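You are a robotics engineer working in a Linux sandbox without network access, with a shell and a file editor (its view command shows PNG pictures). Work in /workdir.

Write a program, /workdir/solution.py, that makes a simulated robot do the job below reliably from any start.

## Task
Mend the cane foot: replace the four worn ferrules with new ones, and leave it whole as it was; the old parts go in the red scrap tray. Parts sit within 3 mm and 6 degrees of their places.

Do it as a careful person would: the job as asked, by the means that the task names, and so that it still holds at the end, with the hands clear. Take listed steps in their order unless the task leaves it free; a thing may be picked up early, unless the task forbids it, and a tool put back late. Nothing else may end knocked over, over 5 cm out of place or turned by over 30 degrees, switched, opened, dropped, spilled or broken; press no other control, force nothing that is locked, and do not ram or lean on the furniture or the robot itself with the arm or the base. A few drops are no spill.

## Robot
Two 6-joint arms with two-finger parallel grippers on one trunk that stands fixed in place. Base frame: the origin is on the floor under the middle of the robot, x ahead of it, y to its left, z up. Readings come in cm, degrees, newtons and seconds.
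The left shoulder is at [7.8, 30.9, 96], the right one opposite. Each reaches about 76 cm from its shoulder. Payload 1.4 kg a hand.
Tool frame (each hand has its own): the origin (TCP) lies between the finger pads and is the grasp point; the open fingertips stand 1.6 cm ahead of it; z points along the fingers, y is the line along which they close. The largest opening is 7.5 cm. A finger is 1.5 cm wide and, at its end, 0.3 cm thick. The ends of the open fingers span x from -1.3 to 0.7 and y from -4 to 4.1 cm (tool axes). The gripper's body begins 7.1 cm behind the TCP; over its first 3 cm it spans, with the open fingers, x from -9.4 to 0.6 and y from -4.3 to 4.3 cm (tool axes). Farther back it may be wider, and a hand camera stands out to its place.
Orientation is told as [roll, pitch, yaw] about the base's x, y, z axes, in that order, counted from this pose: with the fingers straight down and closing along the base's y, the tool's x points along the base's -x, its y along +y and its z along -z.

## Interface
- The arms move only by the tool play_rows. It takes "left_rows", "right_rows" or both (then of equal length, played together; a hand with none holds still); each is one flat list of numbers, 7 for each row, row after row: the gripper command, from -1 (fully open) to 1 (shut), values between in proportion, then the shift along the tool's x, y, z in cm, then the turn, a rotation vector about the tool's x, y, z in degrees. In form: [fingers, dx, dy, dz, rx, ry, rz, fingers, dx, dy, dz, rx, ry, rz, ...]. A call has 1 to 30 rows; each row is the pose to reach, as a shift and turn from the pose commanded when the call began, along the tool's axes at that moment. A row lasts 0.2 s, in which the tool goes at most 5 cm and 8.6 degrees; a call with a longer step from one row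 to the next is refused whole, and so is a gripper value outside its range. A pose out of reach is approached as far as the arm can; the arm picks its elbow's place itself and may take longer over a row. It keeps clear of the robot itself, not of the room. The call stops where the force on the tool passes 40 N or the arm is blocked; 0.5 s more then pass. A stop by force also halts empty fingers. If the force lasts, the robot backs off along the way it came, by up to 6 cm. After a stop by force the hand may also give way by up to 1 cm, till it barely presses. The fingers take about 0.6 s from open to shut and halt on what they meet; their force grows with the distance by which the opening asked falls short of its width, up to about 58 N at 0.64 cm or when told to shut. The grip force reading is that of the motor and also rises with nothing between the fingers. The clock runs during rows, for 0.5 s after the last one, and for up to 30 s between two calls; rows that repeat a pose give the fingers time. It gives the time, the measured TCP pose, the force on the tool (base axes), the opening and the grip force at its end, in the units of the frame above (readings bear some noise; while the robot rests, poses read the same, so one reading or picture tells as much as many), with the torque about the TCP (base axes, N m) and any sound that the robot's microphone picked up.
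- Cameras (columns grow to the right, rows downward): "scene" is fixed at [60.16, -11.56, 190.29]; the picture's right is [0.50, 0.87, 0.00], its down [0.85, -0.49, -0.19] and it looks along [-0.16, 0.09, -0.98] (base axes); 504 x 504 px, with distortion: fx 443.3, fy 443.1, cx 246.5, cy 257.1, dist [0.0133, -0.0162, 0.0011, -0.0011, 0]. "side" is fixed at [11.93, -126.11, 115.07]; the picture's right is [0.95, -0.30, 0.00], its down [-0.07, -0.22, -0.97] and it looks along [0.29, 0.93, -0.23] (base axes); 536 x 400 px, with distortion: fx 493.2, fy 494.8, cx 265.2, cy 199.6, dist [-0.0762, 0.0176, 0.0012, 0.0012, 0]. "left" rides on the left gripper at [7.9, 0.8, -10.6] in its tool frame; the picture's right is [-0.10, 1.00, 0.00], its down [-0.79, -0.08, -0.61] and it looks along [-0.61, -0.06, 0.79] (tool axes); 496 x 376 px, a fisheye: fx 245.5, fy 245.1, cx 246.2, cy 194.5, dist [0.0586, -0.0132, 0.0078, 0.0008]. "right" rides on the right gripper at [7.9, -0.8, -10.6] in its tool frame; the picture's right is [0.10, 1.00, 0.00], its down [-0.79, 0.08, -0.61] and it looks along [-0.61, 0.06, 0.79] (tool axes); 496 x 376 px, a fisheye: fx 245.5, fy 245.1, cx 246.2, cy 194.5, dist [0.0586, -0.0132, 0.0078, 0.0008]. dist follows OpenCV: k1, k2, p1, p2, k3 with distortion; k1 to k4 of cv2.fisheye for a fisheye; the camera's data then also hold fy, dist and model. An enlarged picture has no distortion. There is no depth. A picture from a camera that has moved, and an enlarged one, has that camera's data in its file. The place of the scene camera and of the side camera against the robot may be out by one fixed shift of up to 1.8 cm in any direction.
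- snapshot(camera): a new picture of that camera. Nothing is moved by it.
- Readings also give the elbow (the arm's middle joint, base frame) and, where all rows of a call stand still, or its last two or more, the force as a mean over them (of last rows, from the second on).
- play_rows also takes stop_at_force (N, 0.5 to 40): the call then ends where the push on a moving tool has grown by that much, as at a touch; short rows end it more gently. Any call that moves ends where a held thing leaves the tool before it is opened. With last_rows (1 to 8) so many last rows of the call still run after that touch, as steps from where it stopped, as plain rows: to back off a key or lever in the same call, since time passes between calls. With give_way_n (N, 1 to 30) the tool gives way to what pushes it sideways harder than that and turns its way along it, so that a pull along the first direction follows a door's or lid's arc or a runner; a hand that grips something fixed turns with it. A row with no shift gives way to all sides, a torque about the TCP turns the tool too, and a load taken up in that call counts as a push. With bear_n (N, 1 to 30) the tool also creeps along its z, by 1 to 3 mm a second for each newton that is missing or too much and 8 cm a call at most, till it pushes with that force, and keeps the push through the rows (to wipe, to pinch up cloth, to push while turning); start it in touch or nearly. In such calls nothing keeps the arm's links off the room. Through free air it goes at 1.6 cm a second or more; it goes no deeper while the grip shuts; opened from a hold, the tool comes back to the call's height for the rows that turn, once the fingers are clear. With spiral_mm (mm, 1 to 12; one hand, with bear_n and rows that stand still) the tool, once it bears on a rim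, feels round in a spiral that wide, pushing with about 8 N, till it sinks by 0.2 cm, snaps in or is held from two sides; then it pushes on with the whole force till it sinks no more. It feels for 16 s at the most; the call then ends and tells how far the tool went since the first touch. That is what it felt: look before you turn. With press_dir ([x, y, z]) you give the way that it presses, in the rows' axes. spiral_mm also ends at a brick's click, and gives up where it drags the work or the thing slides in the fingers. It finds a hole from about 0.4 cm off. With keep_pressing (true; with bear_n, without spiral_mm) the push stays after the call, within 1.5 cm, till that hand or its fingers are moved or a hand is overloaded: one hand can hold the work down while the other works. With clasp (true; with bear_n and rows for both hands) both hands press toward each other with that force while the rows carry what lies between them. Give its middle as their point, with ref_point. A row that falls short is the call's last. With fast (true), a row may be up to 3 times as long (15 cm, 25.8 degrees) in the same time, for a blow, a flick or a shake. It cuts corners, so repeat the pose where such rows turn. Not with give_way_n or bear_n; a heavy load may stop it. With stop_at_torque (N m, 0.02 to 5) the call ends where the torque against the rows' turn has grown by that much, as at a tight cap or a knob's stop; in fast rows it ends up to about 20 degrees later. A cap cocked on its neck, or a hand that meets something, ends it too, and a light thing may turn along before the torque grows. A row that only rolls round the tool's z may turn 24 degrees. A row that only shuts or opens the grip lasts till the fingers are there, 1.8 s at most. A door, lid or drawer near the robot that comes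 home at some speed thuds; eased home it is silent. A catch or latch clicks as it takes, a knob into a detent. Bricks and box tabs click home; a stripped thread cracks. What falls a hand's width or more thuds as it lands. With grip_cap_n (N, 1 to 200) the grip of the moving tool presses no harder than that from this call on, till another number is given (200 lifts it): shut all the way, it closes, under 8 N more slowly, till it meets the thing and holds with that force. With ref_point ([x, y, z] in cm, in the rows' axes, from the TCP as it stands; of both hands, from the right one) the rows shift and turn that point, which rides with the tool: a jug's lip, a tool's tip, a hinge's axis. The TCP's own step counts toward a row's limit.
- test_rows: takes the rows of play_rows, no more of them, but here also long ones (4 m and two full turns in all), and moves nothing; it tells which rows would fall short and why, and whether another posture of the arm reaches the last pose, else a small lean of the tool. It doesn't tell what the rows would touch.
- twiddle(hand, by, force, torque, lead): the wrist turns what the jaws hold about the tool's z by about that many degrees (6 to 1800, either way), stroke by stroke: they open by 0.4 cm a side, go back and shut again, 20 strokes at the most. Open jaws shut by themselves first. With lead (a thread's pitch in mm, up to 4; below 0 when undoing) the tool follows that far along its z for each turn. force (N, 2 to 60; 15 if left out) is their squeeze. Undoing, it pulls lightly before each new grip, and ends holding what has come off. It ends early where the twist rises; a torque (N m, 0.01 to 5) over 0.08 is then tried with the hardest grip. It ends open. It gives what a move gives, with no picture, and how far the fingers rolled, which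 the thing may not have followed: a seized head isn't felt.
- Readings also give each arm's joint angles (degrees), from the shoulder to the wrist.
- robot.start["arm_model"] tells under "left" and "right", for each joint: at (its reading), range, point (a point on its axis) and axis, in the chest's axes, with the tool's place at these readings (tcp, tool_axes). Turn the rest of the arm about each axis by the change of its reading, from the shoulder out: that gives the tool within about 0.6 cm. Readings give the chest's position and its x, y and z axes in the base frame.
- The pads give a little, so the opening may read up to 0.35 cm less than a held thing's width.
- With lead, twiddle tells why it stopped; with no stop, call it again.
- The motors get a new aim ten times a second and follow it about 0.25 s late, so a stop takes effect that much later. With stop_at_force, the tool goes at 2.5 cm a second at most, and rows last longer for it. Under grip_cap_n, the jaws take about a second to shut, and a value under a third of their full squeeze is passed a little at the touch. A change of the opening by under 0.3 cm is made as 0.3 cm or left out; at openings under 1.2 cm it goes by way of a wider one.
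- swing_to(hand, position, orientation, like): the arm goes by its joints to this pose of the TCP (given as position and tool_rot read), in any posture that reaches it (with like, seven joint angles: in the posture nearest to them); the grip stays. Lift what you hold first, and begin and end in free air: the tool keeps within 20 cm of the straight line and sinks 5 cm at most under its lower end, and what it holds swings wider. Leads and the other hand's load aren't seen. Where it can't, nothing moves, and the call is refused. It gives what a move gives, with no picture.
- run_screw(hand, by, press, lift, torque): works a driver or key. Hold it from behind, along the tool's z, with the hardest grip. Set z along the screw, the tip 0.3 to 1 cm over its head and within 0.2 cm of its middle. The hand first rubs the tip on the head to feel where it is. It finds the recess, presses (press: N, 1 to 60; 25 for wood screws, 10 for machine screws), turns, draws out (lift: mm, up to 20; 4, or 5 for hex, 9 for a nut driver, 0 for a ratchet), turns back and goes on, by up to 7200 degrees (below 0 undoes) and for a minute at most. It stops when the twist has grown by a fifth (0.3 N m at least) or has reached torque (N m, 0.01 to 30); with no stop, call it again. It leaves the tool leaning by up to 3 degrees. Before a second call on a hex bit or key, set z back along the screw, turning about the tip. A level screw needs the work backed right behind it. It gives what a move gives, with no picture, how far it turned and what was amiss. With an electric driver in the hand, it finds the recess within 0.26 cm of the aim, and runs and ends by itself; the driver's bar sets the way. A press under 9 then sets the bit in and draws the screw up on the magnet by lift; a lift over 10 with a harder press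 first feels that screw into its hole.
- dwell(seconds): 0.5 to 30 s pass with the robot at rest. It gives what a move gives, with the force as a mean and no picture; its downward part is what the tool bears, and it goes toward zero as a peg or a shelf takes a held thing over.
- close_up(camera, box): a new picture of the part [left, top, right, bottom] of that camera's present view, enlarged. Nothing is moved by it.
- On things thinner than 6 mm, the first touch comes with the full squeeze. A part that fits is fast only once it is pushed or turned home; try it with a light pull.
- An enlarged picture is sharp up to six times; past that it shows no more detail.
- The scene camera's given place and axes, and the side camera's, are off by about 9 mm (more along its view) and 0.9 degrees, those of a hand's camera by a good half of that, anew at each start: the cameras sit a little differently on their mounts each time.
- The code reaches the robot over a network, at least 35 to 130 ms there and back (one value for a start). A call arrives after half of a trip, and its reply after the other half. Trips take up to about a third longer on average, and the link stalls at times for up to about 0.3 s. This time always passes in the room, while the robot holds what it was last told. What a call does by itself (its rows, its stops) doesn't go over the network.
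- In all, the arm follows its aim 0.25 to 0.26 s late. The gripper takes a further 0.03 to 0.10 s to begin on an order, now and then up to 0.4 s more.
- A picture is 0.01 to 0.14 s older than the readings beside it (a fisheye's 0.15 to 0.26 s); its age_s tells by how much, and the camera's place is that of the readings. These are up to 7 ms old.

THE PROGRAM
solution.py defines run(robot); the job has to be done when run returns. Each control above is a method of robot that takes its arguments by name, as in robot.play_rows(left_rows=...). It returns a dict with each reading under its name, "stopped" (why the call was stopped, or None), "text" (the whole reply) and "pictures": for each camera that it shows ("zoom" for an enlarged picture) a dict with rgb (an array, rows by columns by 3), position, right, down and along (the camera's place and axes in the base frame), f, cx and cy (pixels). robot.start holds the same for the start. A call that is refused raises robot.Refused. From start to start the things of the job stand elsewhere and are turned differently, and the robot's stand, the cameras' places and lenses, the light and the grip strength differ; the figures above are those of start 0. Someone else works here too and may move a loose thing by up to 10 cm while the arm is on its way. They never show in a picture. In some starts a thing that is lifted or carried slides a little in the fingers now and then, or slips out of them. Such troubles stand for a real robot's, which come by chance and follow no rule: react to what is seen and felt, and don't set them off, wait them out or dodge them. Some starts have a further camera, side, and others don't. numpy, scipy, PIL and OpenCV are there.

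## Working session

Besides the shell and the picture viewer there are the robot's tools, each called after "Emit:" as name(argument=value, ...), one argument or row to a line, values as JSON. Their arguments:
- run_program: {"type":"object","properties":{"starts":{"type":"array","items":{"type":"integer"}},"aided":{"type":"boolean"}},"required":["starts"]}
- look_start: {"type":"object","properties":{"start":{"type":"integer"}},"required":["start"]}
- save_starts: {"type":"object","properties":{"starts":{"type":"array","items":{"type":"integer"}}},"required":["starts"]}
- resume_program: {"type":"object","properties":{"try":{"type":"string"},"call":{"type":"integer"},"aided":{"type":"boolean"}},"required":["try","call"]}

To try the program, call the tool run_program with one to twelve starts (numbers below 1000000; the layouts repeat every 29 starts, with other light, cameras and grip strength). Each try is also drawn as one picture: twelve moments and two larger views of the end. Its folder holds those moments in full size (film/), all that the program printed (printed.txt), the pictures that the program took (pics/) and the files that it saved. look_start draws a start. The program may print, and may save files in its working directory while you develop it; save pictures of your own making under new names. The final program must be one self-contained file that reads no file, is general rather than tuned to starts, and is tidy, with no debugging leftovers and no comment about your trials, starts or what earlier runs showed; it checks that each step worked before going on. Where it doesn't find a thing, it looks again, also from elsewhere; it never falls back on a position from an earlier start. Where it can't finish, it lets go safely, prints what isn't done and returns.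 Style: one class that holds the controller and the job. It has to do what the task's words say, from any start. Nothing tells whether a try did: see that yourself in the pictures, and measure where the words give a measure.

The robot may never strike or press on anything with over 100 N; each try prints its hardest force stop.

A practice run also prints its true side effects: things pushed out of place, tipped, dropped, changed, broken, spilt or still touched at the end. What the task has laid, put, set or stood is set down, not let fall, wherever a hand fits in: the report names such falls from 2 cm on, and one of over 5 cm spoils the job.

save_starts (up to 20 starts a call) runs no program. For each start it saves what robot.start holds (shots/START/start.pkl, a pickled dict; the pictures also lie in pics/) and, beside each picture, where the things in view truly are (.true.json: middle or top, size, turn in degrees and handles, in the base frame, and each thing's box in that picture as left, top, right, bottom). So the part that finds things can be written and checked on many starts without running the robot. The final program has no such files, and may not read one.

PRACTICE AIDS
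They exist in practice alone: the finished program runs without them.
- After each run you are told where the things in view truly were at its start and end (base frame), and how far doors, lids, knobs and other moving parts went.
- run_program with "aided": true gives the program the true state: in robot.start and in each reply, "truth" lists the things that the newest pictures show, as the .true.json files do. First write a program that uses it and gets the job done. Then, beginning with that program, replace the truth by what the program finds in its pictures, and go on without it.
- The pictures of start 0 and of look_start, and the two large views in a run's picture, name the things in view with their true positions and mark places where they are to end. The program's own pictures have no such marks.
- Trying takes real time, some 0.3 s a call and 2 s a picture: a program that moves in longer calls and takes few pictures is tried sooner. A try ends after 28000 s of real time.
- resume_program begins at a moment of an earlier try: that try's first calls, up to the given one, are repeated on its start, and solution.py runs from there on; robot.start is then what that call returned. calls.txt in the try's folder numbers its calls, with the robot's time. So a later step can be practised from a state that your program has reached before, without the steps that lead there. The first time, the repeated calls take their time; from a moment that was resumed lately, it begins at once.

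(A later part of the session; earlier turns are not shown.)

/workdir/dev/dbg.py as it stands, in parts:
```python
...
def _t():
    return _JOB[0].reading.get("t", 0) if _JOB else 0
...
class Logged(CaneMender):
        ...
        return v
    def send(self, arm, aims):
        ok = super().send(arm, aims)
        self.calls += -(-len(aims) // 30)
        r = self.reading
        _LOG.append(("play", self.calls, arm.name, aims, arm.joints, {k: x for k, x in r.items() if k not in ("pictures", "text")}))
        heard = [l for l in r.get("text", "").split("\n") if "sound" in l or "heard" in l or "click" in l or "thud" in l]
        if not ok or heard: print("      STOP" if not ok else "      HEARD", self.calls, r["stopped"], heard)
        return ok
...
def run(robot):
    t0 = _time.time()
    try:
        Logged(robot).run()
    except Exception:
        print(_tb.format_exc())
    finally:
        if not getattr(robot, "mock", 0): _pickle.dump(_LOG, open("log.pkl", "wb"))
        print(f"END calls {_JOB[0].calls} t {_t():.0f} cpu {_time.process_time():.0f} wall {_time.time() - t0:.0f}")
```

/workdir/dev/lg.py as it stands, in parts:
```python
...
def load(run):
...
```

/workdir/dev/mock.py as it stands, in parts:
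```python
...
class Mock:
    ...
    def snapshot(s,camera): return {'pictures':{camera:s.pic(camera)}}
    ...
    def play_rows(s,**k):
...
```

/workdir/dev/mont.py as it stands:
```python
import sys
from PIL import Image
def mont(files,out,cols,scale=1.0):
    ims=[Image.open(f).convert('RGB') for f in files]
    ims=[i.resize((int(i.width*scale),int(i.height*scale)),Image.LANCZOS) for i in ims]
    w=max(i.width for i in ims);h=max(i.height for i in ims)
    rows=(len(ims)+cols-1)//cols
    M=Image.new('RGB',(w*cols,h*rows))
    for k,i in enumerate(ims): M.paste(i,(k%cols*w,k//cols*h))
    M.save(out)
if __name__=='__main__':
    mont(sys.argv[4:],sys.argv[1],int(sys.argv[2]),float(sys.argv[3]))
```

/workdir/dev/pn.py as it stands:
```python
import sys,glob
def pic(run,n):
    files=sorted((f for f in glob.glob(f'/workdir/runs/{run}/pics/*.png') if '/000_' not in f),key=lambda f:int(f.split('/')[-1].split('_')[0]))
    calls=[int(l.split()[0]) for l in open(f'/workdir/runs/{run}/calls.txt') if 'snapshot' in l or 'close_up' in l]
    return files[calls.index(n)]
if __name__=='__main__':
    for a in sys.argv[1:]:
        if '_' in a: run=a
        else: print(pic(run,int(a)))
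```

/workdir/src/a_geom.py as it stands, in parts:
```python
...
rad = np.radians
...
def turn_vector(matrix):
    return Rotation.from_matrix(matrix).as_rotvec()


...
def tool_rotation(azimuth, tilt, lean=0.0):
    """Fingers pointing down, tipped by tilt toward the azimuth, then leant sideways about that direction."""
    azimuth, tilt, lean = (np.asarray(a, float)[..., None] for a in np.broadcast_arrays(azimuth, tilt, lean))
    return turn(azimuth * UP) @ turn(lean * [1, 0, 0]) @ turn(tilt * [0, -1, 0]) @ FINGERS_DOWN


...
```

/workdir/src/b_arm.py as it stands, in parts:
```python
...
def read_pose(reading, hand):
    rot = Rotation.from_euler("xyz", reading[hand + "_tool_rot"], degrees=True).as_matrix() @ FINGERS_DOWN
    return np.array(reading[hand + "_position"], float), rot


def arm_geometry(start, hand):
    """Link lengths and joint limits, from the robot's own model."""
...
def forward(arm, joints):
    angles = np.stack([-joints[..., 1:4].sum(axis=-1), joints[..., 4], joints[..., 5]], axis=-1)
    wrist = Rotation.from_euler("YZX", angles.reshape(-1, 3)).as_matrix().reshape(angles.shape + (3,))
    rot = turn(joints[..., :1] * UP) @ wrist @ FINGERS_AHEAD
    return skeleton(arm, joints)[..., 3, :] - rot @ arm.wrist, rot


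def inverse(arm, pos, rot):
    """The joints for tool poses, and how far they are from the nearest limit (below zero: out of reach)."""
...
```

```bash
cd /workdir; ls -la runs/008_start*/ | grep -v "^d" | awk '{print $5,$9}' | tr '\n' ' '; ls runs/008_start1/pics | wc -l;  python dev/mont.py dev/m1.png 4 0.7 $(python dev/pn.py 008_start1 78 89 95 105 107 155 008_start12 487 008_start0 426) && echo ok
```

```text
    9318 calls.txt 1151940 film.png 68831 printed.txt 75991 solution.py       33551 calls.txt 1175118 film.png 168880 printed.txt 75991 solution.py       10690 calls.txt 1135590 film.png 74542 printed.txt 75991 solution.py       33071 calls.txt 1113126 film.png 145032 printed.txt 75991 solution.py       5618 calls.txt 1096548 film.png 36687 printed.txt 75991 solution.py       2567 calls.txt 1076230 film.png 23943 printed.txt 75991 solution.py 710
ok
```

View /workdir/dev/m1.png

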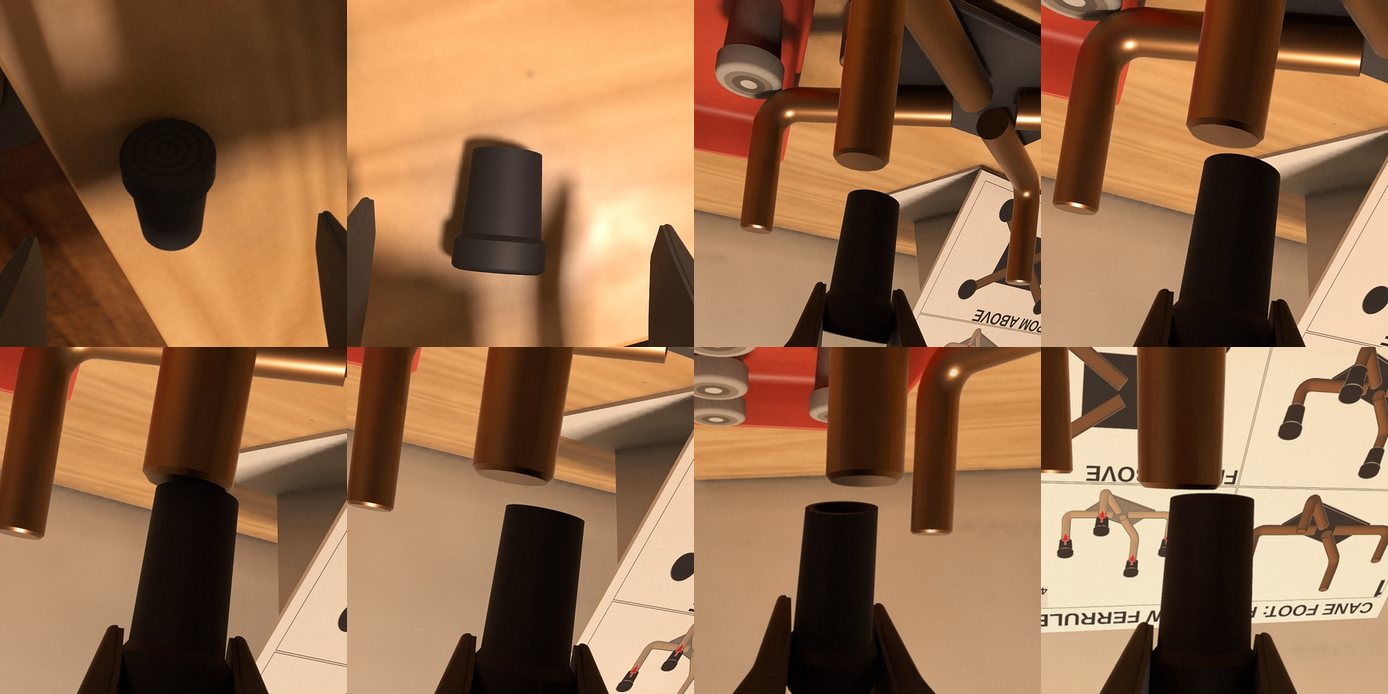

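```bash
cd /workdir; ls -la runs/00[1-5]*/ | grep -v "^d" | awk '{print $1,$5,$9}' | grep -i "runs\|pkl" | tr '\n' ' '; echo; for s in 1 16; do n=$(grep -n "^press_home" runs/008_start$s/printed.txt | head -1 | cut -d: -f1); sed -n "$((n-14)),$((n+24))p" runs/008_start$s/printed.txt | cut -c1-140; echo; done
```

```text
runs/003_start0/:   runs/004_start0/:   -rw-r--r-- 10790405 log.pkl runs/005_start0/:   -rw-r--r-- 6965504 log.pkl 
      fit#453 ferrule 0.88 at [ 42.8  -20.96  88.09] d [ 0.01  0.   -0.  ] axis [-0.04 -0.04  1.  ]
    454 t684 r at [ 41.84 -21.54  91.97] t 57 az 23 miss [ 0.21 -0.02  0.53] F [1.0, 0.4, -4.6] w 3.07 touch
    455 t686 r at [ 41.37 -21.68  90.82] t 54 az 23 miss [-0.13 -0.15 -0.22] F [-1.6, 0.2, 1.9] w 3.07
      fit#456 ferrule 0.88 at [ 42.46 -21.12  88.83] d [-0.03 -0.01  0.01] axis [-0.01 -0.04  1.  ]
      fit#456 rod 0.92 at [ 42.66 -20.91  86.47] d [-0.03  0.    0.03] axis [-0.03 -0.04  1.  ]
    457 t689 r at [ 41.56 -21.46  91.21] t 55 az 23 miss [0.09 0.07 0.16] F [-0.2, 0.2, 3.3] w 3.07
      fit#458 ferrule 0.90 at [ 42.71 -20.92  89.22] d [ 0.01  0.   -0.  ] axis [-0.03 -0.04  1.  ]
      fit#458 rod 0.83 at [ 42.66 -20.92  86.46] d [ 0.   -0.01 -0.01] axis [-0.01 -0.04  1.  ]
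    459 t692 r at [ 41.48 -21.51  91.06] t 54 az 23 miss [-0.04  0.   -0.01] F [-1.5, 0.9, 2.9] w 3.07
      fit#460 ferrule 0.89 at [ 42.59 -20.96  89.03] d [-0.  0.  0.] axis [-0.01 -0.03  1.  ]
      fit#460 rod 0.83 at [ 42.64 -20.92  86.46] d [-0.03 -0.   -0.  ] axis [-0.02 -0.04  1.  ]
    461 t694 r at [ 41.56 -21.49  88.92] t 55 az 23 miss [0.08 0.02 0.23] F [-0.9, 0.5, 4.3] w 3.07 touch
      fit#462 ferrule 0.89 at [ 42.64 -20.98  86.95] d [-0.06 -0.03  0.04] axis [-0.06 -0.05  1.  ]
    464 t697 r at [ 41.71 -21.52  93.39] t 56 az 23 miss [ 0.16 -0.01  0.52] F [-0.8, 0.6, -4.2] w 4.99
press_home #464 t697 [ 42.99 -20.54  84.41]
    465 t699 r at [ 42.77 -20.64  90.78] t 12 az 15 miss [ 0.2   0.02 -0.15] F [-7.1, -3.2, -1.5] w 7.49
      fit#466 ferrule 0.65 at [ 42.75 -20.6   84.59] d [-0.18 -0.12 -0.52] axis [-0.05 -0.05  1.  ]
    467 t701 r at [ 42.37 -20.89  85.68] t 15 az 15 miss [ 0.11 -0.1  -0.39] F [6.0, 2.7, -0.7] w 4.77
    468 t702 r at [ 42.37 -20.76  86.11] t 16 az 15 miss [0.11 0.03 0.04] F [4.3, 2.1, -2.1] w 4.77 touch
    470 t705 r at [ 42.49 -21.12  85.91] t 16 az 15 miss [ 0.09 -0.06  0.8 ] F [1.3, 0.4, 8.2] w 3.04 touch
    471 t706 r at [ 42.45 -20.98  85.84] t 16 az 15 miss [0.05 0.08 1.33] F [2.4, 0.1, 12.0] w 3.04 touch
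    472 t708 r at [ 42.48 -21.12  85.8 ] t 16 az 15 miss [ 0.08 -0.06  1.89] F [2.3, 2.0, 14.7] w 3.04 touch
    473 t710 r at [ 42.42 -21.04  85.76] t 17 az 15 miss [0.02 0.02 2.45] F [-2.3, -1.3, 16.5] w 3.04 touch
    474 t711 r at [ 42.45 -21.13  85.7 ] t 17 az 15 miss [ 0.05 -0.07  2.99] F [-1.1, -0.2, 21.0] w 3.04 touch
    475 t713 r at [ 42.43 -20.97  85.66] t 17 az 15 miss [0.03 0.09 3.55] F [-2.6, -1.8, 23.9] w 3.04 touch
      HEARD 476 None ['heard: snap']
    476 t716 r at [ 42.49 -21.1   85.54] t 17 az 15 miss [ 0.09 -0.04  4.03] F [-3.8, -0.4, 26.7] w 3.04 touch
    477 t718 r at [ 42.47 -21.01  85.39] t 17 az 15 miss [0.07 0.05 4.48] F [-5.6, -2.2, 28.4] w 3.04 touch
    478 t720 r at [ 42.41 -21.04  85.09] t 17 az 15 miss [0.01 0.02 4.78] F [-8.1, -2.7, 29.8] w 3.04 touch
    479 t722 r at [ 42.42 -21.06  85.82] t 16 az 15 miss [ 0.01 -0.02 -0.07] F [-9.1, -2.1, -0.6] w 3.04 touch
    480 t723 r at [ 42.41 -21.01  85.79] t 16 az 15 miss [0.   0.03 0.7 ] F [-2.9, -1.5, 5.7] w 3.04 touch
    482 t726 r at [ 42.61 -20.56  91.08] t 12 az 15 miss [0.04 0.1  0.15] F [-7.8, -2.7, -2.1] w 7.49
      fit#483 ferrule 0.68 at [ 42.79 -20.56  84.39] d [-0.14 -0.08 -0.22] axis [-0.05 -0.05  1.  ]
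press_home #483 t726 [ 42.99 -20.54  84.41]
    484 t728 r at [ 42.81 -20.56  90.87] t 13 az 15 miss [ 0.24  0.1  -0.06] F [3.4, 0.6, 1.7] w 7.49
      fit#485 ferrule 0.66 at [ 43.03 -20.53  84.53] d [ 0.1  -0.06 -0.59] axis [-0.06 -0.06  1.  ]
    486 t730 r at [ 42.46 -20.72  85.75] t 16 az 15 miss [-0.06  0.   -0.25] F [3.5, 1.4, 1.5] w 4.8
    488 t733 r at [ 42.6  -21.17  85.6 ] t 16 az 15 miss [ 0.04 -0.09  0.9 ] F [4.5, 1.8, 9.2] w 3.04 touch
    489 t734 r at [ 42.59 -21.1   85.56] t 16 az 15 miss [ 0.03 -0.02  1.46] F [1.3, 0.3, 11.4] w 3.04 touch

      fit#78 ferrule 0.76 at [ 43.24 -26.25  87.85] d [-0.12 -0.06 -0.04] axis [0.27 0.09 0.96]
      fit#78 rod 0.78 at [ 42.88 -26.46  85.63] d [-0.25 -0.18  0.14] axis [ 0.01 -0.01  1.  ]
    79 t142 r at [ 41.77 -26.9   89.37] t 69 az 22 miss [-0.18  0.03 -0.27] F [0.4, 1.2, 3.6] w 3.08
      fit#80 ferrule 0.83 at [ 42.56 -26.5   88.05] d [-0.13 -0.05  0.07] axis [-0.06 -0.04  1.  ]
      fit#80 rod 0.96 at [ 42.7  -26.55  85.69] d [-0.18 -0.08  0.05] axis [0.03 0.   1.  ]
    81 t145 r at [ 42.03 -26.88  89.53] t 63 az 22 miss [-0.06 -0.01 -0.18] F [-0.5, 1.4, 3.5] w 3.08
      fit#82 ferrule 0.79 at [ 42.68 -26.53  88.12] d [-0.01 -0.   -0.  ] axis [ 0.03 -0.    1.  ]
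      fit#82 rod 0.91 at [ 42.74 -26.5   85.69] d [0.05 0.05 0.01] axis [-0.   -0.01  1.  ]
    83 t148 r at [ 42.04 -26.82  89.9 ] t 65 az 22 miss [0.03 0.06 0.21] F [0.6, 1.8, 4.7] w 3.08
      fit#84 ferrule 0.85 at [ 42.8  -26.46  88.51] d [ 0.02  0.   -0.  ] axis [-0.01 -0.01  1.  ]
      fit#84 rod 0.91 at [ 42.82 -26.52  85.77] d [ 0.07 -0.02  0.07] axis [-0.01 -0.01  1.  ]
    85 t150 r at [ 42.08 -26.86  87.36] t 65 az 22 miss [ 0.04 -0.04  0.  ] F [-0.1, 1.4, 4.3] w 3.08 touch
      fit#86 ferrule 0.77 at [ 42.79 -26.52  85.99] d [-0.04 -0.01  0.  ] axis [-0.01 -0.01  1.  ]
    88 t153 r at [ 42.33 -26.98  92.22] t 67 az 22 miss [ 0.25 -0.17  0.83] F [0.2, 1.1, -4.7] w 4.98
press_home #88 t153 [ 42.91 -26.22  84.48]
    89 t156 r at [ 42.58 -26.29  90.94] t 12 az 7 miss [ 0.1  -0.01 -0.06] F [-7.3, -1.5, -2.2] w 7.47
      fit#90 ferrule 0.70 at [ 42.54 -26.29  84.51] d [-0.37  0.14 -0.55] axis [-0.01 -0.01  1.  ]
    91 t158 r at [ 42.22 -26.4   85.81] t 13 az 7 miss [ 0.12 -0.04 -0.21] F [0.2, 0.6, 2.4] w 4.77
    93 t160 r at [ 42.28 -26.4   85.74] t 13 az 7 miss [0.   0.03 0.92] F [1.3, 0.0, 10.1] w 3.08 touch
    94 t162 r at [ 42.3  -26.42  85.69] t 13 az 7 miss [0.02 0.01 1.47] F [0.3, -0.3, 13.3] w 3.08 touch
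    95 t163 r at [ 42.32 -26.43  85.67] t 13 az 7 miss [0.04 0.   2.05] F [0.1, -0.4, 16.7] w 3.08 touch
    96 t165 r at [ 42.3  -26.5   85.61] t 14 az 7 miss [ 0.02 -0.07  2.59] F [-0.1, 0.7, 20.4] w 3.08 touch
    97 t167 r at [ 42.29 -26.38  85.55] t 14 az 7 miss [0.01 0.05 3.13] F [-3.1, -0.2, 21.7] w 3.08 touch
      HEARD 98 None ['heard: snap']
    98 t169 r at [ 42.29 -26.36  85.43] t 14 az 7 miss [0.01 0.07 3.61] F [-3.1, -1.3, 23.5] w 3.08 touch
    99 t171 r at [ 42.32 -26.53  85.37] t 14 az 7 miss [ 0.04 -0.1   4.15] F [-5.0, -0.1, 27.5] w 3.08 touch
    100 t173 r at [ 42.25 -26.4   85.09] t 14 az 7 miss [-0.03  0.03  4.47] F [-4.3, -1.3, 29.9] w 3.08 touch
    101 t176 r at [ 42.24 -26.44  84.97] t 14 az 7 miss [-0.04 -0.01  4.95] F [-7.5, -1.5, 31.6] w 3.08 touch
    102 t177 r at [ 42.26 -26.43  85.68] t 13 az 7 miss [ 0.02  0.01 -0.09] F [-8.7, -0.4, -1.0] w 3.08 touch
    103 t178 r at [ 42.28 -26.4   85.63] t 13 az 7 miss [0.04 0.04 0.66] F [1.0, 0.0, 7.6] w 3.08 touch
    105 t182 r at [ 42.36 -26.38  91.26] t 12 az 7 miss [-0.12 -0.1   0.26] F [0.0, -1.5, -3.3] w 7.47
      fit#106 ferrule 0.68 at [ 42.78 -26.23  84.49] d [-0.13  0.2  -0.06] axis [-0.02 -0.01  1.  ]
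press_home #106 t182 [ 42.91 -26.22  84.48]
    107 t183 r at [ 42.57 -26.39  90.92] t 12 az 7 miss [ 0.09 -0.11 -0.08] F [-7.6, -0.5, -0.6] w 7.47
      fit#108 ferrule 0.69 at [ 42.86 -26.24  84.46] d [-0.05  0.19 -0.59] axis [-0.02 -0.01  1.  ]
    109 t185 r at [ 42.59 -26.16  86.04] t 14 az 8 miss [0.2  0.15 0.08] F [0.9, 0.2, 2.6] w 4.77
    111 t188 r at [ 42.61 -26.25  85.91] t 14 az 8 miss [0.02 0.01 0.92] F [2.2, -0.8, 11.5] w 3.1 touch
    112 t189 r at [ 42.61 -26.29  85.87] t 14 az 8 miss [ 0.02 -0.03  1.48] F [1.8, -0.6, 14.5] w 3.1 touch
    113 t190 r at [ 42.6  -26.27  85.85] t 14 az 8 miss [ 0.01 -0.01  2.06] F [0.6, -1.7, 16.2] w 3.1 touch
```

```bash
cd /workdir; for s in 0 1 12 16; do echo "== $s"; awk '/-> (left|right) hold/{h=$0; f=1} f&&/ w [123]\.[0-9]+$/{print h, "|", $1,$2,$(NF-1),$NF; f=0} /Trying/{print "    ",$0} /^lay_down/{print "   lay"}' runs/008_start$s/printed.txt | uniq | head -24 | cut -c1-130; done; grep -h "force\|squash\|flatten" runs/008_start1/printed.txt | head -3
```

```text
== 0
   -> left hold [-1.    0.    1.85] [ 0.57 -0.   -0.82] cpu 0.3 | 63 t103 w 2.08
   lay
   -> right hold [1.07 0.   1.29] [-0.91 -0.   -0.42] cpu 1.0 | 75 t129 w 2.03
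     Trying again, since a ferrule doesn't go onto its leg
   lay
   -> right hold [1.07 0.   1.29] [-0.91 -0.   -0.42] cpu 1.5 | 121 t199 w 2.03
     Trying again, since a ferrule doesn't go onto its leg
   lay
   -> right hold [1.07 0.   1.29] [-0.91 -0.   -0.42] cpu 1.5 | 159 t261 w 2.03
     Trying again, since the ferrule in the hand is not to be seen
   lay
   -> right hold [1.07 0.   1.29] [-0.91 -0.   -0.42] cpu 1.4 | 206 t328 w 2.05
     Trying again, since a ferrule doesn't go onto its leg
   lay
   -> right hold [1.07 0.   1.29] [-0.91 -0.   -0.42] cpu 1.5 | 244 t390 w 2.03
     Trying again, since a ferrule doesn't go onto its leg
   lay
   -> right hold [1.07 0.   1.29] [-0.91 -0.   -0.42] cpu 1.5 | 285 t454 w 2.0
     Trying again, since a ferrule doesn't go onto its leg
     Trying again, since the ferrule in the hand is not to be seen
   lay
   -> right hold [1.07 0.   1.29] [-0.91 -0.   -0.42] cpu 1.6 | 363 t564 w 2.03
     Trying again, since a ferrule doesn't go onto its leg
     Trying again, since the ferrule in the hand is not to be seen
== 1
   -> left hold [-1.52  0.    1.18] [ 0.94 -0.   -0.34] cpu 0.7 | 81 t121 w 1.95
   lay
   -> right hold [0.95 0.   1.5 ] [-0.82 -0.   -0.57] cpu 1.3 | 93 t149 w 1.98
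     Trying again, since a ferrule doesn't go onto its leg
     Trying again, since the ferrule in the hand is not to be seen
     Trying again, since a ferrule doesn't go onto its leg
     Trying again, since the ferrule in the hand is not to be seen
   lay
     Trying again, since a ferrule is no longer where it lay
   -> left hold [-1.52  0.    1.18] [ 0.94 -0.   -0.34] cpu 0.3 | 431 t641 w 1.95
   lay
   -> right hold [0.95 0.   1.5 ] [-0.82 -0.   -0.57] cpu 1.3 | 442 t665 w 1.98
== 12
   -> left hold [-1.41  0.    1.4 ] [ 0.87 -0.   -0.5 ] cpu 1.0 | 66 t107 w 1.94
   lay
   -> right hold [1.07 0.   1.29] [-0.91 -0.   -0.42] cpu 1.7 | 77 t134 w 1.93
     Trying again, since a ferrule doesn't go onto its leg
== 16
   -> left hold [-1.47  0.    1.29] [ 0.91 -0.   -0.42] cpu 0.5 | 62 t102 w 1.98
   lay
   -> right hold [1.07 0.   1.29] [-0.91 -0.   -0.42] cpu 2.0 | 74 t129 w 1.99
```

```bash
cd /workdir; awk '/^fetch/{f=1} f' runs/008_start16/printed.txt | head -32 | cut -c1-150; python dev/mont.py dev/m1.png 4 0.7 $(python dev/pn.py 008_start16 76 80 84 86 008_start1 456 460 462 466) && echo ok
```

```text
fetch #55 t82 [51.39 15.18 75.6 ] [ 42.91 -26.22  84.48]
plan_pick #55 t82 [51.39 15.18 75.6 ] [ 42.91 -26.22  84.48]
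   -> left hold [-1.47  0.    1.29] [ 0.91 -0.   -0.42] cpu 0.5
    56 t94 l at [49.71 15.09 81.75] t 16 az 0 miss [ 0.07 -0.08  0.29] F [-6.9, 2.7, -0.2] w 7.5
      fit#57 ferrule 0.79 at [54.8  17.38 75.25] d [ 3.41  2.21 -0.36] axis [-0.99  0.    0.14]
      fit#57 ferrule 0.73 at [51.58 14.12 75.31] d [ 0.18 -1.05 -0.29] axis [-0.99  0.01  0.14]
plan_pick #57 t94 [54.8  17.38 75.55] [ 42.91 -26.22  84.48]
   -> left hold [-1.47  0.    1.29] [ 0.91 -0.   -0.42] cpu 0.5
    58 t96 l at [52.88 17.88 81.52] t 17 az 0 miss [-0.14  0.49  0.17] F [-9.3, 2.4, 0.3] w 7.5
      fit#59 ferrule 0.78 at [54.75 17.53 75.38] d [-0.05  0.15 -0.17] axis [-0.99  0.01  0.15]
      fit#59 ferrule 0.78 at [54.76 17.53 75.38] d [-0.05  0.15 -0.17] axis [-0.99  0.01  0.15]
    60 t99 l at [53.   17.63 76.11] t 17 az -1 miss [ 0.02  0.08 -0.09] F [0.3, 0.7, 1.9] w 4.81
    62 t102 l at [52.73 17.42 80.27] t 16 az -1 miss [-0.28 -0.13 -0.85] F [1.0, 0.6, -3.2] w 1.98
lay_down #62 t102 [ 42.91 -26.22  84.48]
    63 t104 l at [43.57  0.84 79.38] t 17 az -40 miss [-0.06 -0.31  0.02] F [5.5, -4.9, -0.8] w 1.98
    64 t106 l at [43.58  1.32 76.35] t 17 az -40 miss [-0.05  0.17  0.19] F [-0.8, -1.1, 2.5] w 1.98 touch
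    66 t109 l at [43.58  1.72 82.06] t 17 az -40 miss [-0.05  0.31 -0.3 ] F [0.7, 0.8, -3.6] w 4.16
fetch #66 t109 [45.    0.   75.55] [ 42.91 -26.22  84.48]
plan_pick #66 t109 [45.    0.   75.55] [ 42.91 -26.22  84.48]
   -> right hold [1.07 0.   1.29] [-0.91 -0.   -0.42] cpu 2.0
    67 t115 l at [ 21.21  45.26 102.81] t 19 az 45 miss [-0.1  -0.06  0.25] F [3.9, 3.1, 4.4] w 4.16
    69 t122 r at [44.    1.27 81.46] t -17 az 140 miss [ 0.07  0.37 -0.01] F [-6.5, -7.8, 1.3] w 7.49
      fit#70 ferrule 0.74 at [44.31  1.44 75.46] d [-0.69  1.44 -0.09] axis [-0.74  0.66  0.15]
      fit#70 ferrule 0.73 at [44.11  1.6  74.85] d [-0.89  1.6  -0.7 ] axis [-0.65  0.57  0.5 ]
    71 t125 r at [43.56  2.4  76.54] t -16 az 138 miss [0.29 0.03 0.14] F [-5.7, -9.6, 1.7] w 4.79
    72 t126 r at [43.25  2.15 76.26] t -16 az 138 miss [-0.02 -0.22 -0.14] F [1.3, 0.4, 1.7] w 4.79 touch
    74 t129 r at [43.12  1.92 80.62] t -16 az 137 miss [-0.1  -0.24 -0.62] F [1.4, 1.2, -2.9] w 1.99
put_on #74 t129 [ 42.91 -26.22  84.48]
    75 t135 r at [ 41.76 -26.62  90.52] t 64 az 23 miss [-0.49  0.09 -0.65] F [-0.4, 1.2, 3.6] w 3.0
      fit#76 ferrule 0.76 at [ 42.66 -26.17  89.11] d [ 0.3   0.17 -0.  ] axis [ 0.02 -0.    1.  ]
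      fit#76 rod 0.88 at [ 43.13 -26.28  85.5 ] d [0.22 0.15 0.14] axis [0.19 0.05 0.98]
    77 t138 r at [ 42.71 -26.57  89.47] t 53 az 23 miss [-0.24 -0.08 -0.17] F [-0.4, 0.8, 3.2] w 3.08
ok
```

View /workdir/dev/m1.png

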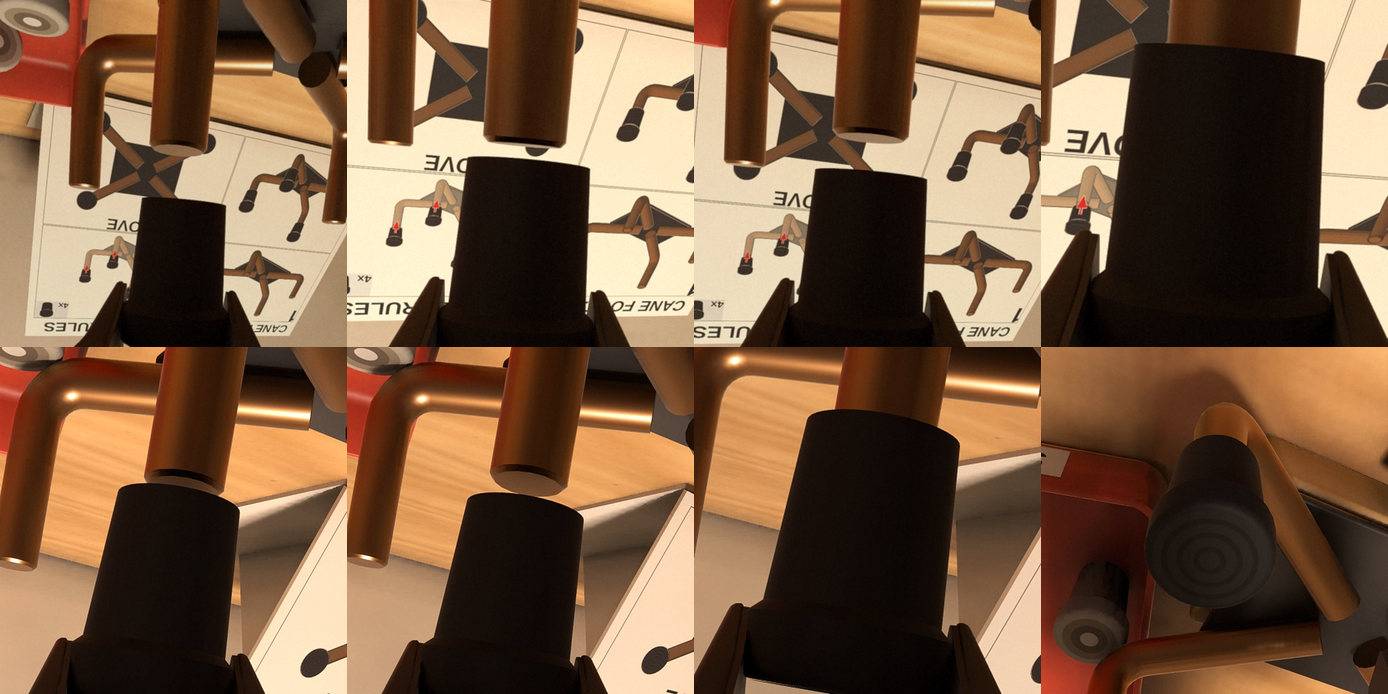

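```bash
cd /workdir; awk '$1>=440 && $1<=455 || /fit#44[0-9]|fit#45[0-3]/' runs/008_start1/printed.txt | grep -v "^[a-zA-Z]" | cut -c1-140; grep -h "right_finger_force\|finger" runs/008_start16/calls.txt | head -2
```

```text
    440 t662 r at [42.63  8.21 76.62] t -26 az 157 miss [0.01 0.07 0.33] F [-4.2, -8.9, 3.1] w 4.74 touch
    442 t665 r at [42.71  8.18 80.93] t -27 az 157 miss [ 0.03 -0.08 -0.64] F [2.2, 1.7, -3.2] w 1.98
    443 t671 r at [ 40.92 -20.32  90.32] t 52 az 24 miss [-1.37  0.42 -1.03] F [-1.1, 2.1, 3.6] w 2.53
      fit#444 ferrule 0.55 at [ 41.68 -19.88  88.28] d [ 0.26  0.08 -0.43] axis [ 0.07 -0.08  0.99]
      fit#444 rod 0.86 at [ 42.68 -20.86  86.39] d [-0.25 -0.39  0.98] axis [-0.03 -0.05  1.  ]
    445 t672 r at [ 41.09 -20.24  92.  ] t 53 az 24 miss [0.17 0.08 0.55] F [0.2, 1.6, -4.5] w 3.07 touch
    446 t675 r at [ 41.55 -21.58  90.75] t 55 az 23 miss [-0.08 -0.31 -0.17] F [-1.6, 0.2, 2.8] w 3.07
      fit#447 ferrule 0.86 at [ 42.67 -21.01  88.75] d [ 0.16  0.29 -0.04] axis [-0.04 -0.06  1.  ]
      fit#447 rod 0.91 at [ 42.65 -20.95  86.45] d [-0.03 -0.09  0.06] axis [-0.01 -0.03  1.  ]
    448 t678 r at [ 41.65 -21.66  91.13] t 53 az 23 miss [ 0.07 -0.14  0.05] F [-0.1, 0.9, 3.9] w 3.07
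      fit#449 ferrule 0.91 at [ 42.77 -21.12  89.09] d [ 0.02  0.   -0.01] axis [-0.01 -0.03  1.  ]
      fit#449 rod 0.82 at [ 42.66 -20.89  86.4 ] d [ 0.01  0.06 -0.05] axis [-0.03 -0.04  1.  ]
    450 t680 r at [ 41.55 -21.58  91.08] t 54 az 23 miss [ 0.09 -0.07  0.08] F [-1.2, 2.0, 3.4] w 3.07
      fit#451 ferrule 0.91 at [ 42.67 -21.07  89.04] d [-0.01 -0.    0.  ] axis [-0.03 -0.03  1.  ]
      fit#451 rod 0.84 at [ 42.69 -20.92  86.44] d [ 0.03 -0.02  0.04] axis [-0.02 -0.04  1.  ]
    452 t682 r at [ 41.63 -21.52  90.09] t 56 az 23 miss [0.08 0.06 1.42] F [-11.0, -1.3, 16.7] w 3.07 touch
      fit#453 ferrule 0.88 at [ 42.8  -20.96  88.09] d [ 0.01  0.   -0.  ] axis [-0.04 -0.04  1.  ]
    454 t684 r at [ 41.84 -21.54  91.97] t 57 az 23 miss [ 0.21 -0.02  0.53] F [1.0, 0.4, -4.6] w 3.07 touch
    455 t686 r at [ 41.37 -21.68  90.82] t 54 az 23 miss [-0.13 -0.15 -0.22] F [-1.6, 0.2, 1.9] w 3.07
```

```bash
cd /workdir; python - <<'E'
s=open('dev/dbg.py').read()
s=s.replace('''if not getattr(robot, "mock", 0):''','''if type(robot).__name__ != "Mock":''')
s=s.replace('''        ok = super().send(arm, aims)
''','''        if _t() > 620: raise TimeoutError("development cap")
        ok = super().send(arm, aims, *more, **how)
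''').replace("def send(self, arm, aims):","def send(self, arm, aims, *more, **how):")
open('dev/dbg.py','w').write(s)
E
cat > solution.py <<'E'
def run(robot):
    def g(w,n=3,**k):
        r=robot.play_rows(left_rows=[1-2*w/7.5,0,0,0,0,0,0]*n,**k)
        print(w,n,k,'t',r['t'],'w',r['left_gripper_width'],'f',r['left_finger_force'],r['left_position'],r['stopped'],[l for l in r['text'].split('\n') if ':' not in l or 'heard' in l or 'note' in l][:3])
        return r
    for cap in (2,4,6,8,12,20):
        g(0,2,grip_cap_n=cap);g(0,3);g(4.5,2)
    g(4.5,1,grip_cap_n=200)
    for w in (3.1,2.95,2.8):
        g(w,3);g(w,3);g(4.5,2)
    g(0,2,grip_cap_n=5)
    r=robot.play_rows(left_rows=[1,0,0,-1,0,0,0, 1,0,0,-3,0,0,0, 1,0,0,-6,0,0,0, 1,0,0,-6,0,0,0]);print(r['text'])
    robot.snapshot(camera='left')
    g(0,3,grip_cap_n=10);robot.snapshot(camera='left')
    g(0,3,grip_cap_n=200);robot.snapshot(camera='left')
    g(0,3,grip_cap_n=4);g(0,3);robot.snapshot(camera='left')
E
```

```text
(no output)
```

Emit:
resume_program(
  try="008_start16",
  call=60,
)

```text
start 16: the program ran to its end; ended at 147 s after 38 calls; force stops 0; side effects: quad tip is still touched; picture: runs/009_start16/film.png
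truly, at the start (base frame, cm): new ferrule middle [51.2, 14.6, 75.4], turned 64.0 degrees; new ferrule middle [41.2, 18.4, 75.4], turned -106.0 degrees; new ferrule middle [54.5, 17.8, 75.4], turned 130.0 degrees; new ferrule middle [48.6, 31.1, 76.6], turned 115.0 degrees; worn ferrule middle [42.5, -9.5, 84.4], turned -90.0 degrees; worn ferrule middle [54.5, -9.5, 84.4], turned -90.0 degrees; worn ferrule middle [42.5, -26.5, 84.4], turned -90.0 degrees; worn ferrule middle [54.5, -26.5, 84.4], turned -90.0 degrees; red scrap tray top [61.0, -33.1, 74.4], turned -79.0 degrees; peg board middle [54.5, 31.4, 75.3], turned -73.0 degrees
truly, at the end (base frame, cm): new ferrule middle [52.2, 10.1, 75.4], turned -104.0 degrees; new ferrule middle [41.2, 18.4, 75.4], turned -106.0 degrees; new ferrule middle [52.7, 17.9, 79.8], turned 132.0 degrees; new ferrule middle [48.6, 31.1, 76.6], turned 115.0 degrees; worn ferrule middle [60.9, -34.5, 76.4], turned -92.0 degrees; worn ferrule middle [53.9, -29.3, 76.4], turned -53.0 degrees; worn ferrule middle [55.1, -35.5, 76.4], turned -83.0 degrees; worn ferrule middle [65.6, -30.7, 75.8], turned -101.0 degrees; red scrap tray top [61.0, -33.1, 74.4], turned -79.0 degrees; peg board middle [54.5, 31.4, 75.3], turned -73.0 degrees; cane leaflet middle [84.0, -4.9, 87.3], turned -89.0 degrees
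 75.98] None []
0 2 {'grip_cap_n': 6} t 109.7 w 2.77 f 7.4 [52.97, 17.47, 75.96] None []
0 3 {} t 110.9 w 2.77 f 8.2 [52.97, 17.47, 75.96] None []
4.5 2 {} t 112.0 w 4.48 f 0.1 [52.97, 17.46, 75.95] None []
0 2 {'grip_cap_n': 8} t 114.6 w 2.79 f 7.5 [52.97, 17.45, 75.94] None []
0 3 {} t 115.8 w 2.79 f 7.6 [52.97, 17.45, 75.94] None []
4.5 2 {} t 116.9 w 4.5 f 0.0 [52.96, 17.45, 75.94] None []
0 2 {'grip_cap_n': 12} t 118.9 w 2.74 f 8.4 [52.95, 17.44, 75.91] None []
0 3 {} t 120.0 w 2.74 f 9.0 [52.95, 17.44, 75.91] None []
4.5 2 {} t 121.2 w 4.54 f 0.0 [52.95, 17.44, 75.91] None []
0 2 {'grip_cap_n': 20} t 123.6 w 2.58 f 15.9 [52.95, 17.4, 75.88] None []
0 3 {} t 125.2 w 2.55 f 16.3 [52.96, 17.39, 75.88] None []
4.5 2 {} t 126.4 w 4.54 f 0.1 [52.95, 17.4, 75.88] None []
4.5 1 {'grip_cap_n': 200} t 127.2 w 4.54 f 0.1 [52.95, 17.39, 75.87] None []
3.1 3 {} t 128.8 w 2.94 f 4.1 [52.95, 17.38, 75.85] None []
3.1 3 {} t 129.9 w 2.94 f 4.6 [52.95, 17.38, 75.85] None []
4.5 2 {} t 131.1 w 4.52 f 0.1 [52.97, 17.63, 75.89] None []
2.95 3 {} t 132.5 w 2.98 f 3.5 [52.94, 17.51, 75.9] None []
2.95 3 {} t 133.7 w 2.98 f 3.5 [52.95, 17.51, 75.9] None []
4.5 2 {} t 134.8 w 4.46 f 0.1 [52.96, 17.54, 75.9] None []
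2.8 3 {} t 136.2 w 2.87 f 5.8 [52.98, 17.46, 75.89] None []
2.8 3 {} t 137.4 w 2.87 f 6.0 [52.98, 17.46, 75.89] None []
4.5 2 {} t 138.5 w 4.46 f 0.1 [52.97, 17.45, 75.88] None []
0 2 {'grip_cap_n': 5} t 140.3 w 2.75 f 8.6 [52.96, 17.42, 75.87] None []
t: 141.7
left_position: [51.35, 17.68, 80.39]
left_tool_rot: [0.1, -16.0, -1.5]
left_force: [6.6, -0.5, -1.8]
left_wrist_torque: [-0.02, -0.08, -0.01]
left_gripper_width: 2.75
left_finger_force: 9.2
left_joint angles: [15.3, 46.8, 0.0, 78.6, 39.0, 93.8, 13.3]
left_elbow: [26.5, 24.39, 114.09]
right_position: [20.89, -45.01, 102.86]
right_tool_rot: [0.0, -17.8, -45.3]
right_force: [0.7, -2.0, 0.7]
right_wrist_torque: [0.03, -0.11, 0.08]
right_gripper_width: 4.18
right_finger_force: 0.3
right_joint angles: [-45.3, -18.7, 0.0, 108.5, 72.4, 90.0, 0.0]
right_elbow: [1.39, -25.39, 120.98]
left joints allow a turn about the tool's z of: [130.0, -100.0]
chest position: [0.0, 0.0, 96.0]
chest axes: [[1.0, 0.0, 0.0], [0.0, 1.0, 0.0], [0.0, 0.0, 1.0]]
0 3 {'grip_cap_n': 10} t 143.0 w 2.75 f 9.0 [51.24, 17.69, 80.37] None []
0 3 {'grip_cap_n': 200} t 144.2 w 2.03 f 52.2 [51.14, 17.71, 80.3] None []
0 3 {'grip_cap_n': 4} t 145.4 w 2.66 f 8.8 [51.12, 17.68, 80.29] None []
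0 3 {} t 146.6 w 2.77 f 8.3 [51.12, 17.67, 80.3] None []
```

```bash
cd /workdir; head -8 runs/009_start16/printed.txt; ls runs/009_start16/pics; python - <<'E'
import glob,cv2,numpy as np
fs=sorted(glob.glob('/workdir/runs/009_start16/pics/*left.png'))[-4:]
ims=[cv2.resize((255*(cv2.imread(f)/255.)**.6).astype(np.uint8)[90:260,160:330],None,fx=2,fy=2,interpolation=cv2.INTER_CUBIC) for f in fs]
cv2.imwrite('/workdir/dev/m1.png',np.hstack(ims))
E
```

```text
0 2 {'grip_cap_n': 2} t 101.0 w 2.96 f 3.3 [53.02, 17.53, 76.11] None []
0 3 {} t 102.1 w 2.96 f 4.0 [53.02, 17.53, 76.11] None []
4.5 2 {} t 103.1 w 4.46 f 0.1 [53.0, 17.56, 76.03] None []
0 2 {'grip_cap_n': 4} t 104.9 w 3.0 f 3.0 [52.98, 17.52, 76.0] None []
0 3 {} t 106.1 w 3.0 f 3.1 [52.97, 17.51, 75.99] None []
4.5 2 {} t 107.2 w 4.5 f 0.0 [52.97, 17.51, 75.98] None []
0 2 {'grip_cap_n': 6} t 109.7 w 2.77 f 7.4 [52.97, 17.47, 75.96] None []
0 3 {} t 110.9 w 2.77 f 8.2 [52.97, 17.47, 75.96] None []
113_left.json
113_left.png
115_left.json
115_left.png
117_left.json
117_left.png
121_left.json
121_left.png
```

View /workdir/dev/m1.png

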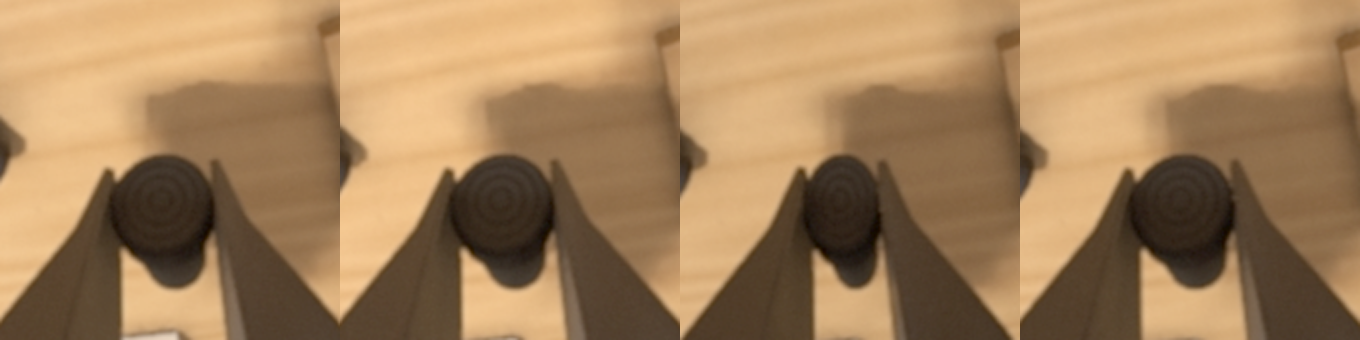

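```bash
cd /workdir; sed -n 1,67p dev/base0.py | grep -n "LOG\|log" ; python - <<'E'
import pickle
for r in ('004','005','006'):
    L=pickle.load(open(f'/workdir/runs/{r}_start0/log.pkl','rb'))
    print(r,len(L),type(L[0]),[ (type(x),) if not isinstance(x,dict) else list(x)[:30] for x in (L[-1] if not isinstance(L[-1],dict) else [L[-1]])])
E
```

```text
36:        s.r=robot; s.last=robot.start; s.log=[]
51:            s.log.append(('play',h,s.cmd[h],{k:v for k,v in r.items() if k!='pictures'}))
62:        s.log.append(('pic',c,tag,p,{h:(s.pose(h),s.q(h)) for h in s.arm},r.get('truth')))
67:    def save(s): pickle.dump(s.log,open('log.pkl','wb'))
004 122 <class 'tuple'> [(<class 'str'>,), (<class 'str'>,), (<class 'str'>,), ['position', 'right', 'down', 'along', 'f', 'cx', 'cy', 'fy', 'dist', 'model', 'age_s', 'rgb'], ['left', 'right'], (<class 'list'>,)]
005 31 <class 'tuple'> [(<class 'str'>,), (<class 'str'>,), (<class 'str'>,), ['position', 'right', 'down', 'along', 'f', 'cx', 'cy', 'age_s', 'rgb'], ['left', 'right'], (<class 'list'>,)]
006 113 <class 'tuple'> [(<class 'str'>,), (<class 'str'>,), (<class 'tuple'>,), ['stopped', 'text', 't', 'left_position', 'left_tool_rot', 'left_force', 'left_wrist_torque', 'left_gripper_width', 'left_finger_force', 'left_joint angles', 'left_elbow', 'right_position', 'right_tool_rot', 'right_force', 'right_wrist_torque', 'right_gripper_width', 'right_finger_force', 'right_joint angles', 'right_elbow', "right joints allow a turn about the tool's z of", 'chest position', 'chest axes', 'truth']]
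```

```bash
cd /workdir; cat > dev/k1.py <<'E'
import sys,pickle
sys.path.insert(0,'src')
from b_arm import *
np.set_printoptions(suppress=True,linewidth=200,precision=2)
d=pickle.load(open('shots/0/start.pkl','rb'));arm=arm_geometry(d,'right')
def jac(q):
    p,R=forward(arm,q);P,S=forward(arm,q+1e-4*np.eye(6));return np.c_[(P-p)/100,turn_vector(S@R.T)].T/1e-4
X=[];Y=[]
for r in ('004','005','006'):
    for e in pickle.load(open(f'runs/{r}_start0/log.pkl','rb')):
        if e[0]=='play' and e[1]=='right' and not e[3]['stopped']:
            qc=inverse(arm,*e[2])[0];q=inverse(arm,*read_pose(e[3],'right'))[0]
            W=np.r_[e[3]['right_force'],e[3]['right_wrist_torque']]
            X.append(q-qc);Y.append(jac(q).T@W)
X=np.array(X);Y=np.array(Y)
for j in range(6):
    k,b=np.polyfit(X[:,j],Y[:,j],1);print(j,'k %.1f b %.2f'%(k,b),'res %.2f'%np.std(Y[:,j]-k*X[:,j]-b),'sd tau %.2f'%Y[:,j].std(),'range',np.degrees([X[:,j].min(),X[:,j].max()]))
E
python dev/k1.py
```

```text
0 k 35.7 b 0.05 res 0.27 sd tau 0.31 range [-0.99  0.57]
1 k 59.7 b -0.10 res 0.74 sd tau 1.20 range [-3.86  2.61]
2 k 94.1 b 0.02 res 0.52 sd tau 1.31 range [-1.66  1.18]
3 k -9.2 b -0.04 res 0.67 sd tau 0.70 range [-2.28  3.06]
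4 k -11.5 b 0.03 res 0.14 sd tau 0.15 range [-1.25  1.56]
5 k 10.5 b 0.01 res 0.06 sd tau 0.09 range [-1.26  1.09]
```

```bash
cd /workdir; cat > dev/k2.py <<'E'
import sys,pickle
sys.path.insert(0,'src')
from b_arm import *
from scipy.optimize import least_squares
np.set_printoptions(suppress=True,linewidth=200,precision=2)
def jac(arm,q):
    p,R=forward(arm,q);P,S=forward(arm,q+1e-4*np.eye(6));return np.c_[(P-p)/100,turn_vector(S@R.T)].T/1e-4
data=[(4,'left',[52.33,7.78,86.08],23,-23,5.66,[-10.4,5.3,-22.4+3.5],-3),(1,'right',[42.45,-21.13,85.7],16,15,-3.55,[-2.6,-1,23.9-3],1),(16,'right',[42.3,-26.4,85.55],13,7,-3.13,[-3.1,-.2,21.7-3],1),(16,'right',[42.3,-26.4,85.55],13,7,-4.95,[-7.5,-1.5,31.6-3],1)]
for K in ([80,80,80,10,10,10],[80,80,80,40,10,10],[80,80,80,20,10,10]):
  for s,h,p,t,az,dz,F,dt in data:
    arm=arm_geometry(pickle.load(open(f'shots/{s}/start.pkl','rb')),h);R=tool_rotation(rad(az),rad(t));p=np.array(p)
    q=inverse(arm,p,R)[0];J=jac(arm,q);C=J@np.diag(1/np.array(K,float))@J.T
    f=np.linalg.solve(C[:3,:3],[0,0,-dz/100]);f6=np.linalg.solve(C,[0,0,-dz/100,0,0,0])
    print(K[3],s,'free',f,'rot',np.degrees(C[3:,:3]@f),'clamped',f6[:3],'meas',F,dt)
E
python dev/k2.py
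```

```text
10 4 free [  6.94  -3.26 -17.69] rot [1.2  2.68 0.07] clamped [-79.43  38.72 -40.46] meas [-10.4, 5.3, -18.9] -3
10 1 free [-5.34 -1.31 19.38] rot [ 0.4  -1.63 -0.03] clamped [15.96  3.83 24.24] meas [-2.6, -1, 20.9] 1
10 16 free [-4.   -0.39 17.26] rot [ 0.14 -1.42 -0.03] clamped [14.6   1.42 21.21] meas [-3.1, -0.2, 18.7] 1
10 16 free [-6.33 -0.62 27.3 ] rot [ 0.22 -2.25 -0.04] clamped [23.09  2.25 33.55] meas [-7.5, -1.5, 28.6] 1
40 4 free [ 14.93  -7.07 -21.  ] rot [1.39 3.15 0.17] clamped [-98.1   48.04 -60.21] meas [-10.4, 5.3, -18.9] -3
40 1 free [-12.88  -3.16  24.25] rot [ 0.61 -2.44 -0.08] clamped [21.75  5.16 38.53] meas [-2.6, -1, 20.9] 1
40 16 free [-10.86  -1.08  21.83] rot [ 0.21 -2.16 -0.07] clamped [19.91  1.9  33.72] meas [-3.1, -0.2, 18.7] 1
40 16 free [-17.17  -1.7   34.52] rot [ 0.34 -3.41 -0.11] clamped [31.49  3.   53.32] meas [-7.5, -1.5, 28.6] 1
20 4 free [ 10.02  -4.73 -18.97] rot [1.28 2.86 0.11] clamped [-85.65  41.82 -47.05] meas [-10.4, 5.3, -18.9] -3
20 1 free [-8.34 -2.04 21.31] rot [ 0.48 -1.95 -0.05] clamped [17.89  4.27 29.01] meas [-2.6, -1, 20.9] 1
20 16 free [-6.71 -0.66 19.07] rot [ 0.17 -1.71 -0.04] clamped [16.37  1.58 25.38] meas [-3.1, -0.2, 18.7] 1
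20 16 free [-10.61  -1.05  30.15] rot [ 0.26 -2.71 -0.07] clamped [25.89  2.5  40.14] meas [-7.5, -1.5, 28.6] 1
```

```bash
cd /workdir; grep -n "^scrap\|Trying\|tray" runs/008_start9/printed.txt | cut -c1-60,200-400 | head -12; grep -c snapshot runs/008_start9/calls.txt; python dev/mont.py dev/m1.png 3 0.9 $(python dev/pn.py 008_start9 15 117 120 008_start16 $(grep snapshot runs/008_start16/calls.txt | awk 'NR>=3&&NR<=5{print $1}')) && echo ok; awk '/^scrap/{n++} n==4' runs/008_start16/printed.txt | head -8 | cut -c1-140
```

```text
15:   shift [2.1  0.37 0.67] cane [ 48.99 -23.04  74.09] tra
22:scrap #13 t18
32:scrap #23 t36
43:scrap #34 t54
45:Trying again, since the scrap tray has been moved
64:   loose [([47.4, 19.6, 75.6], 'new'), ([52.1, 22.2, 75.5.9  -37.5   74.09] board [62.   33.67 74.09]
65:scrap #43 t62
67:Trying again, since the scrap tray has been moved
86:   loose [([47.4, 19.6, 75.6], 'new'), ([52.1, 22.2, 75.5.62 -37.54  74.09] board [62.   33.67 74.09]
87:scrap #52 t76
89:Trying again, since the scrap tray has been moved
108:   loose [([47.4, 19.6, 75.6], 'new'), ([52.1, 22.2, 75.0.65 -37.55  74.09] board [62.   33.67 74.09]
24
ok
scrap #43 t69
    44 t73 r at [ 53.51 -30.54  84.25] t 40 az 60 miss [ 0.04 -0.17  0.29] F [-0.5, -0.8, 3.0] w 3.08
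    46 t75 r at [ 53.38 -30.45  78.  ] t 40 az 60 miss [-0.09 -0.08  0.24] F [1.2, -0.6, 3.6] w 3.08 touch
    48 t78 r at [ 53.63 -30.35  84.09] t 40 az 60 miss [0.22 0.04 0.06] F [1.1, -0.2, -3.0] w 4.18
survey #48 t78
    49 t82 r at [ 21.23 -45.16 103.09] t 18 az -45 miss [-0.08  0.16  0.53] F [2.7, -1.0, 3.3] w 4.18
      fit#51 ferrule 0.95 at [48.91 32.   76.25] d [-0.42 -0.    0.66] axis [ 0.4  -0.9   0.16]
      fit#51 ferrule 0.95 at [48.97 32.08 76.01] d [-0.37  0.08  0.42] axis [ 0.53 -0.79 -0.32]
```

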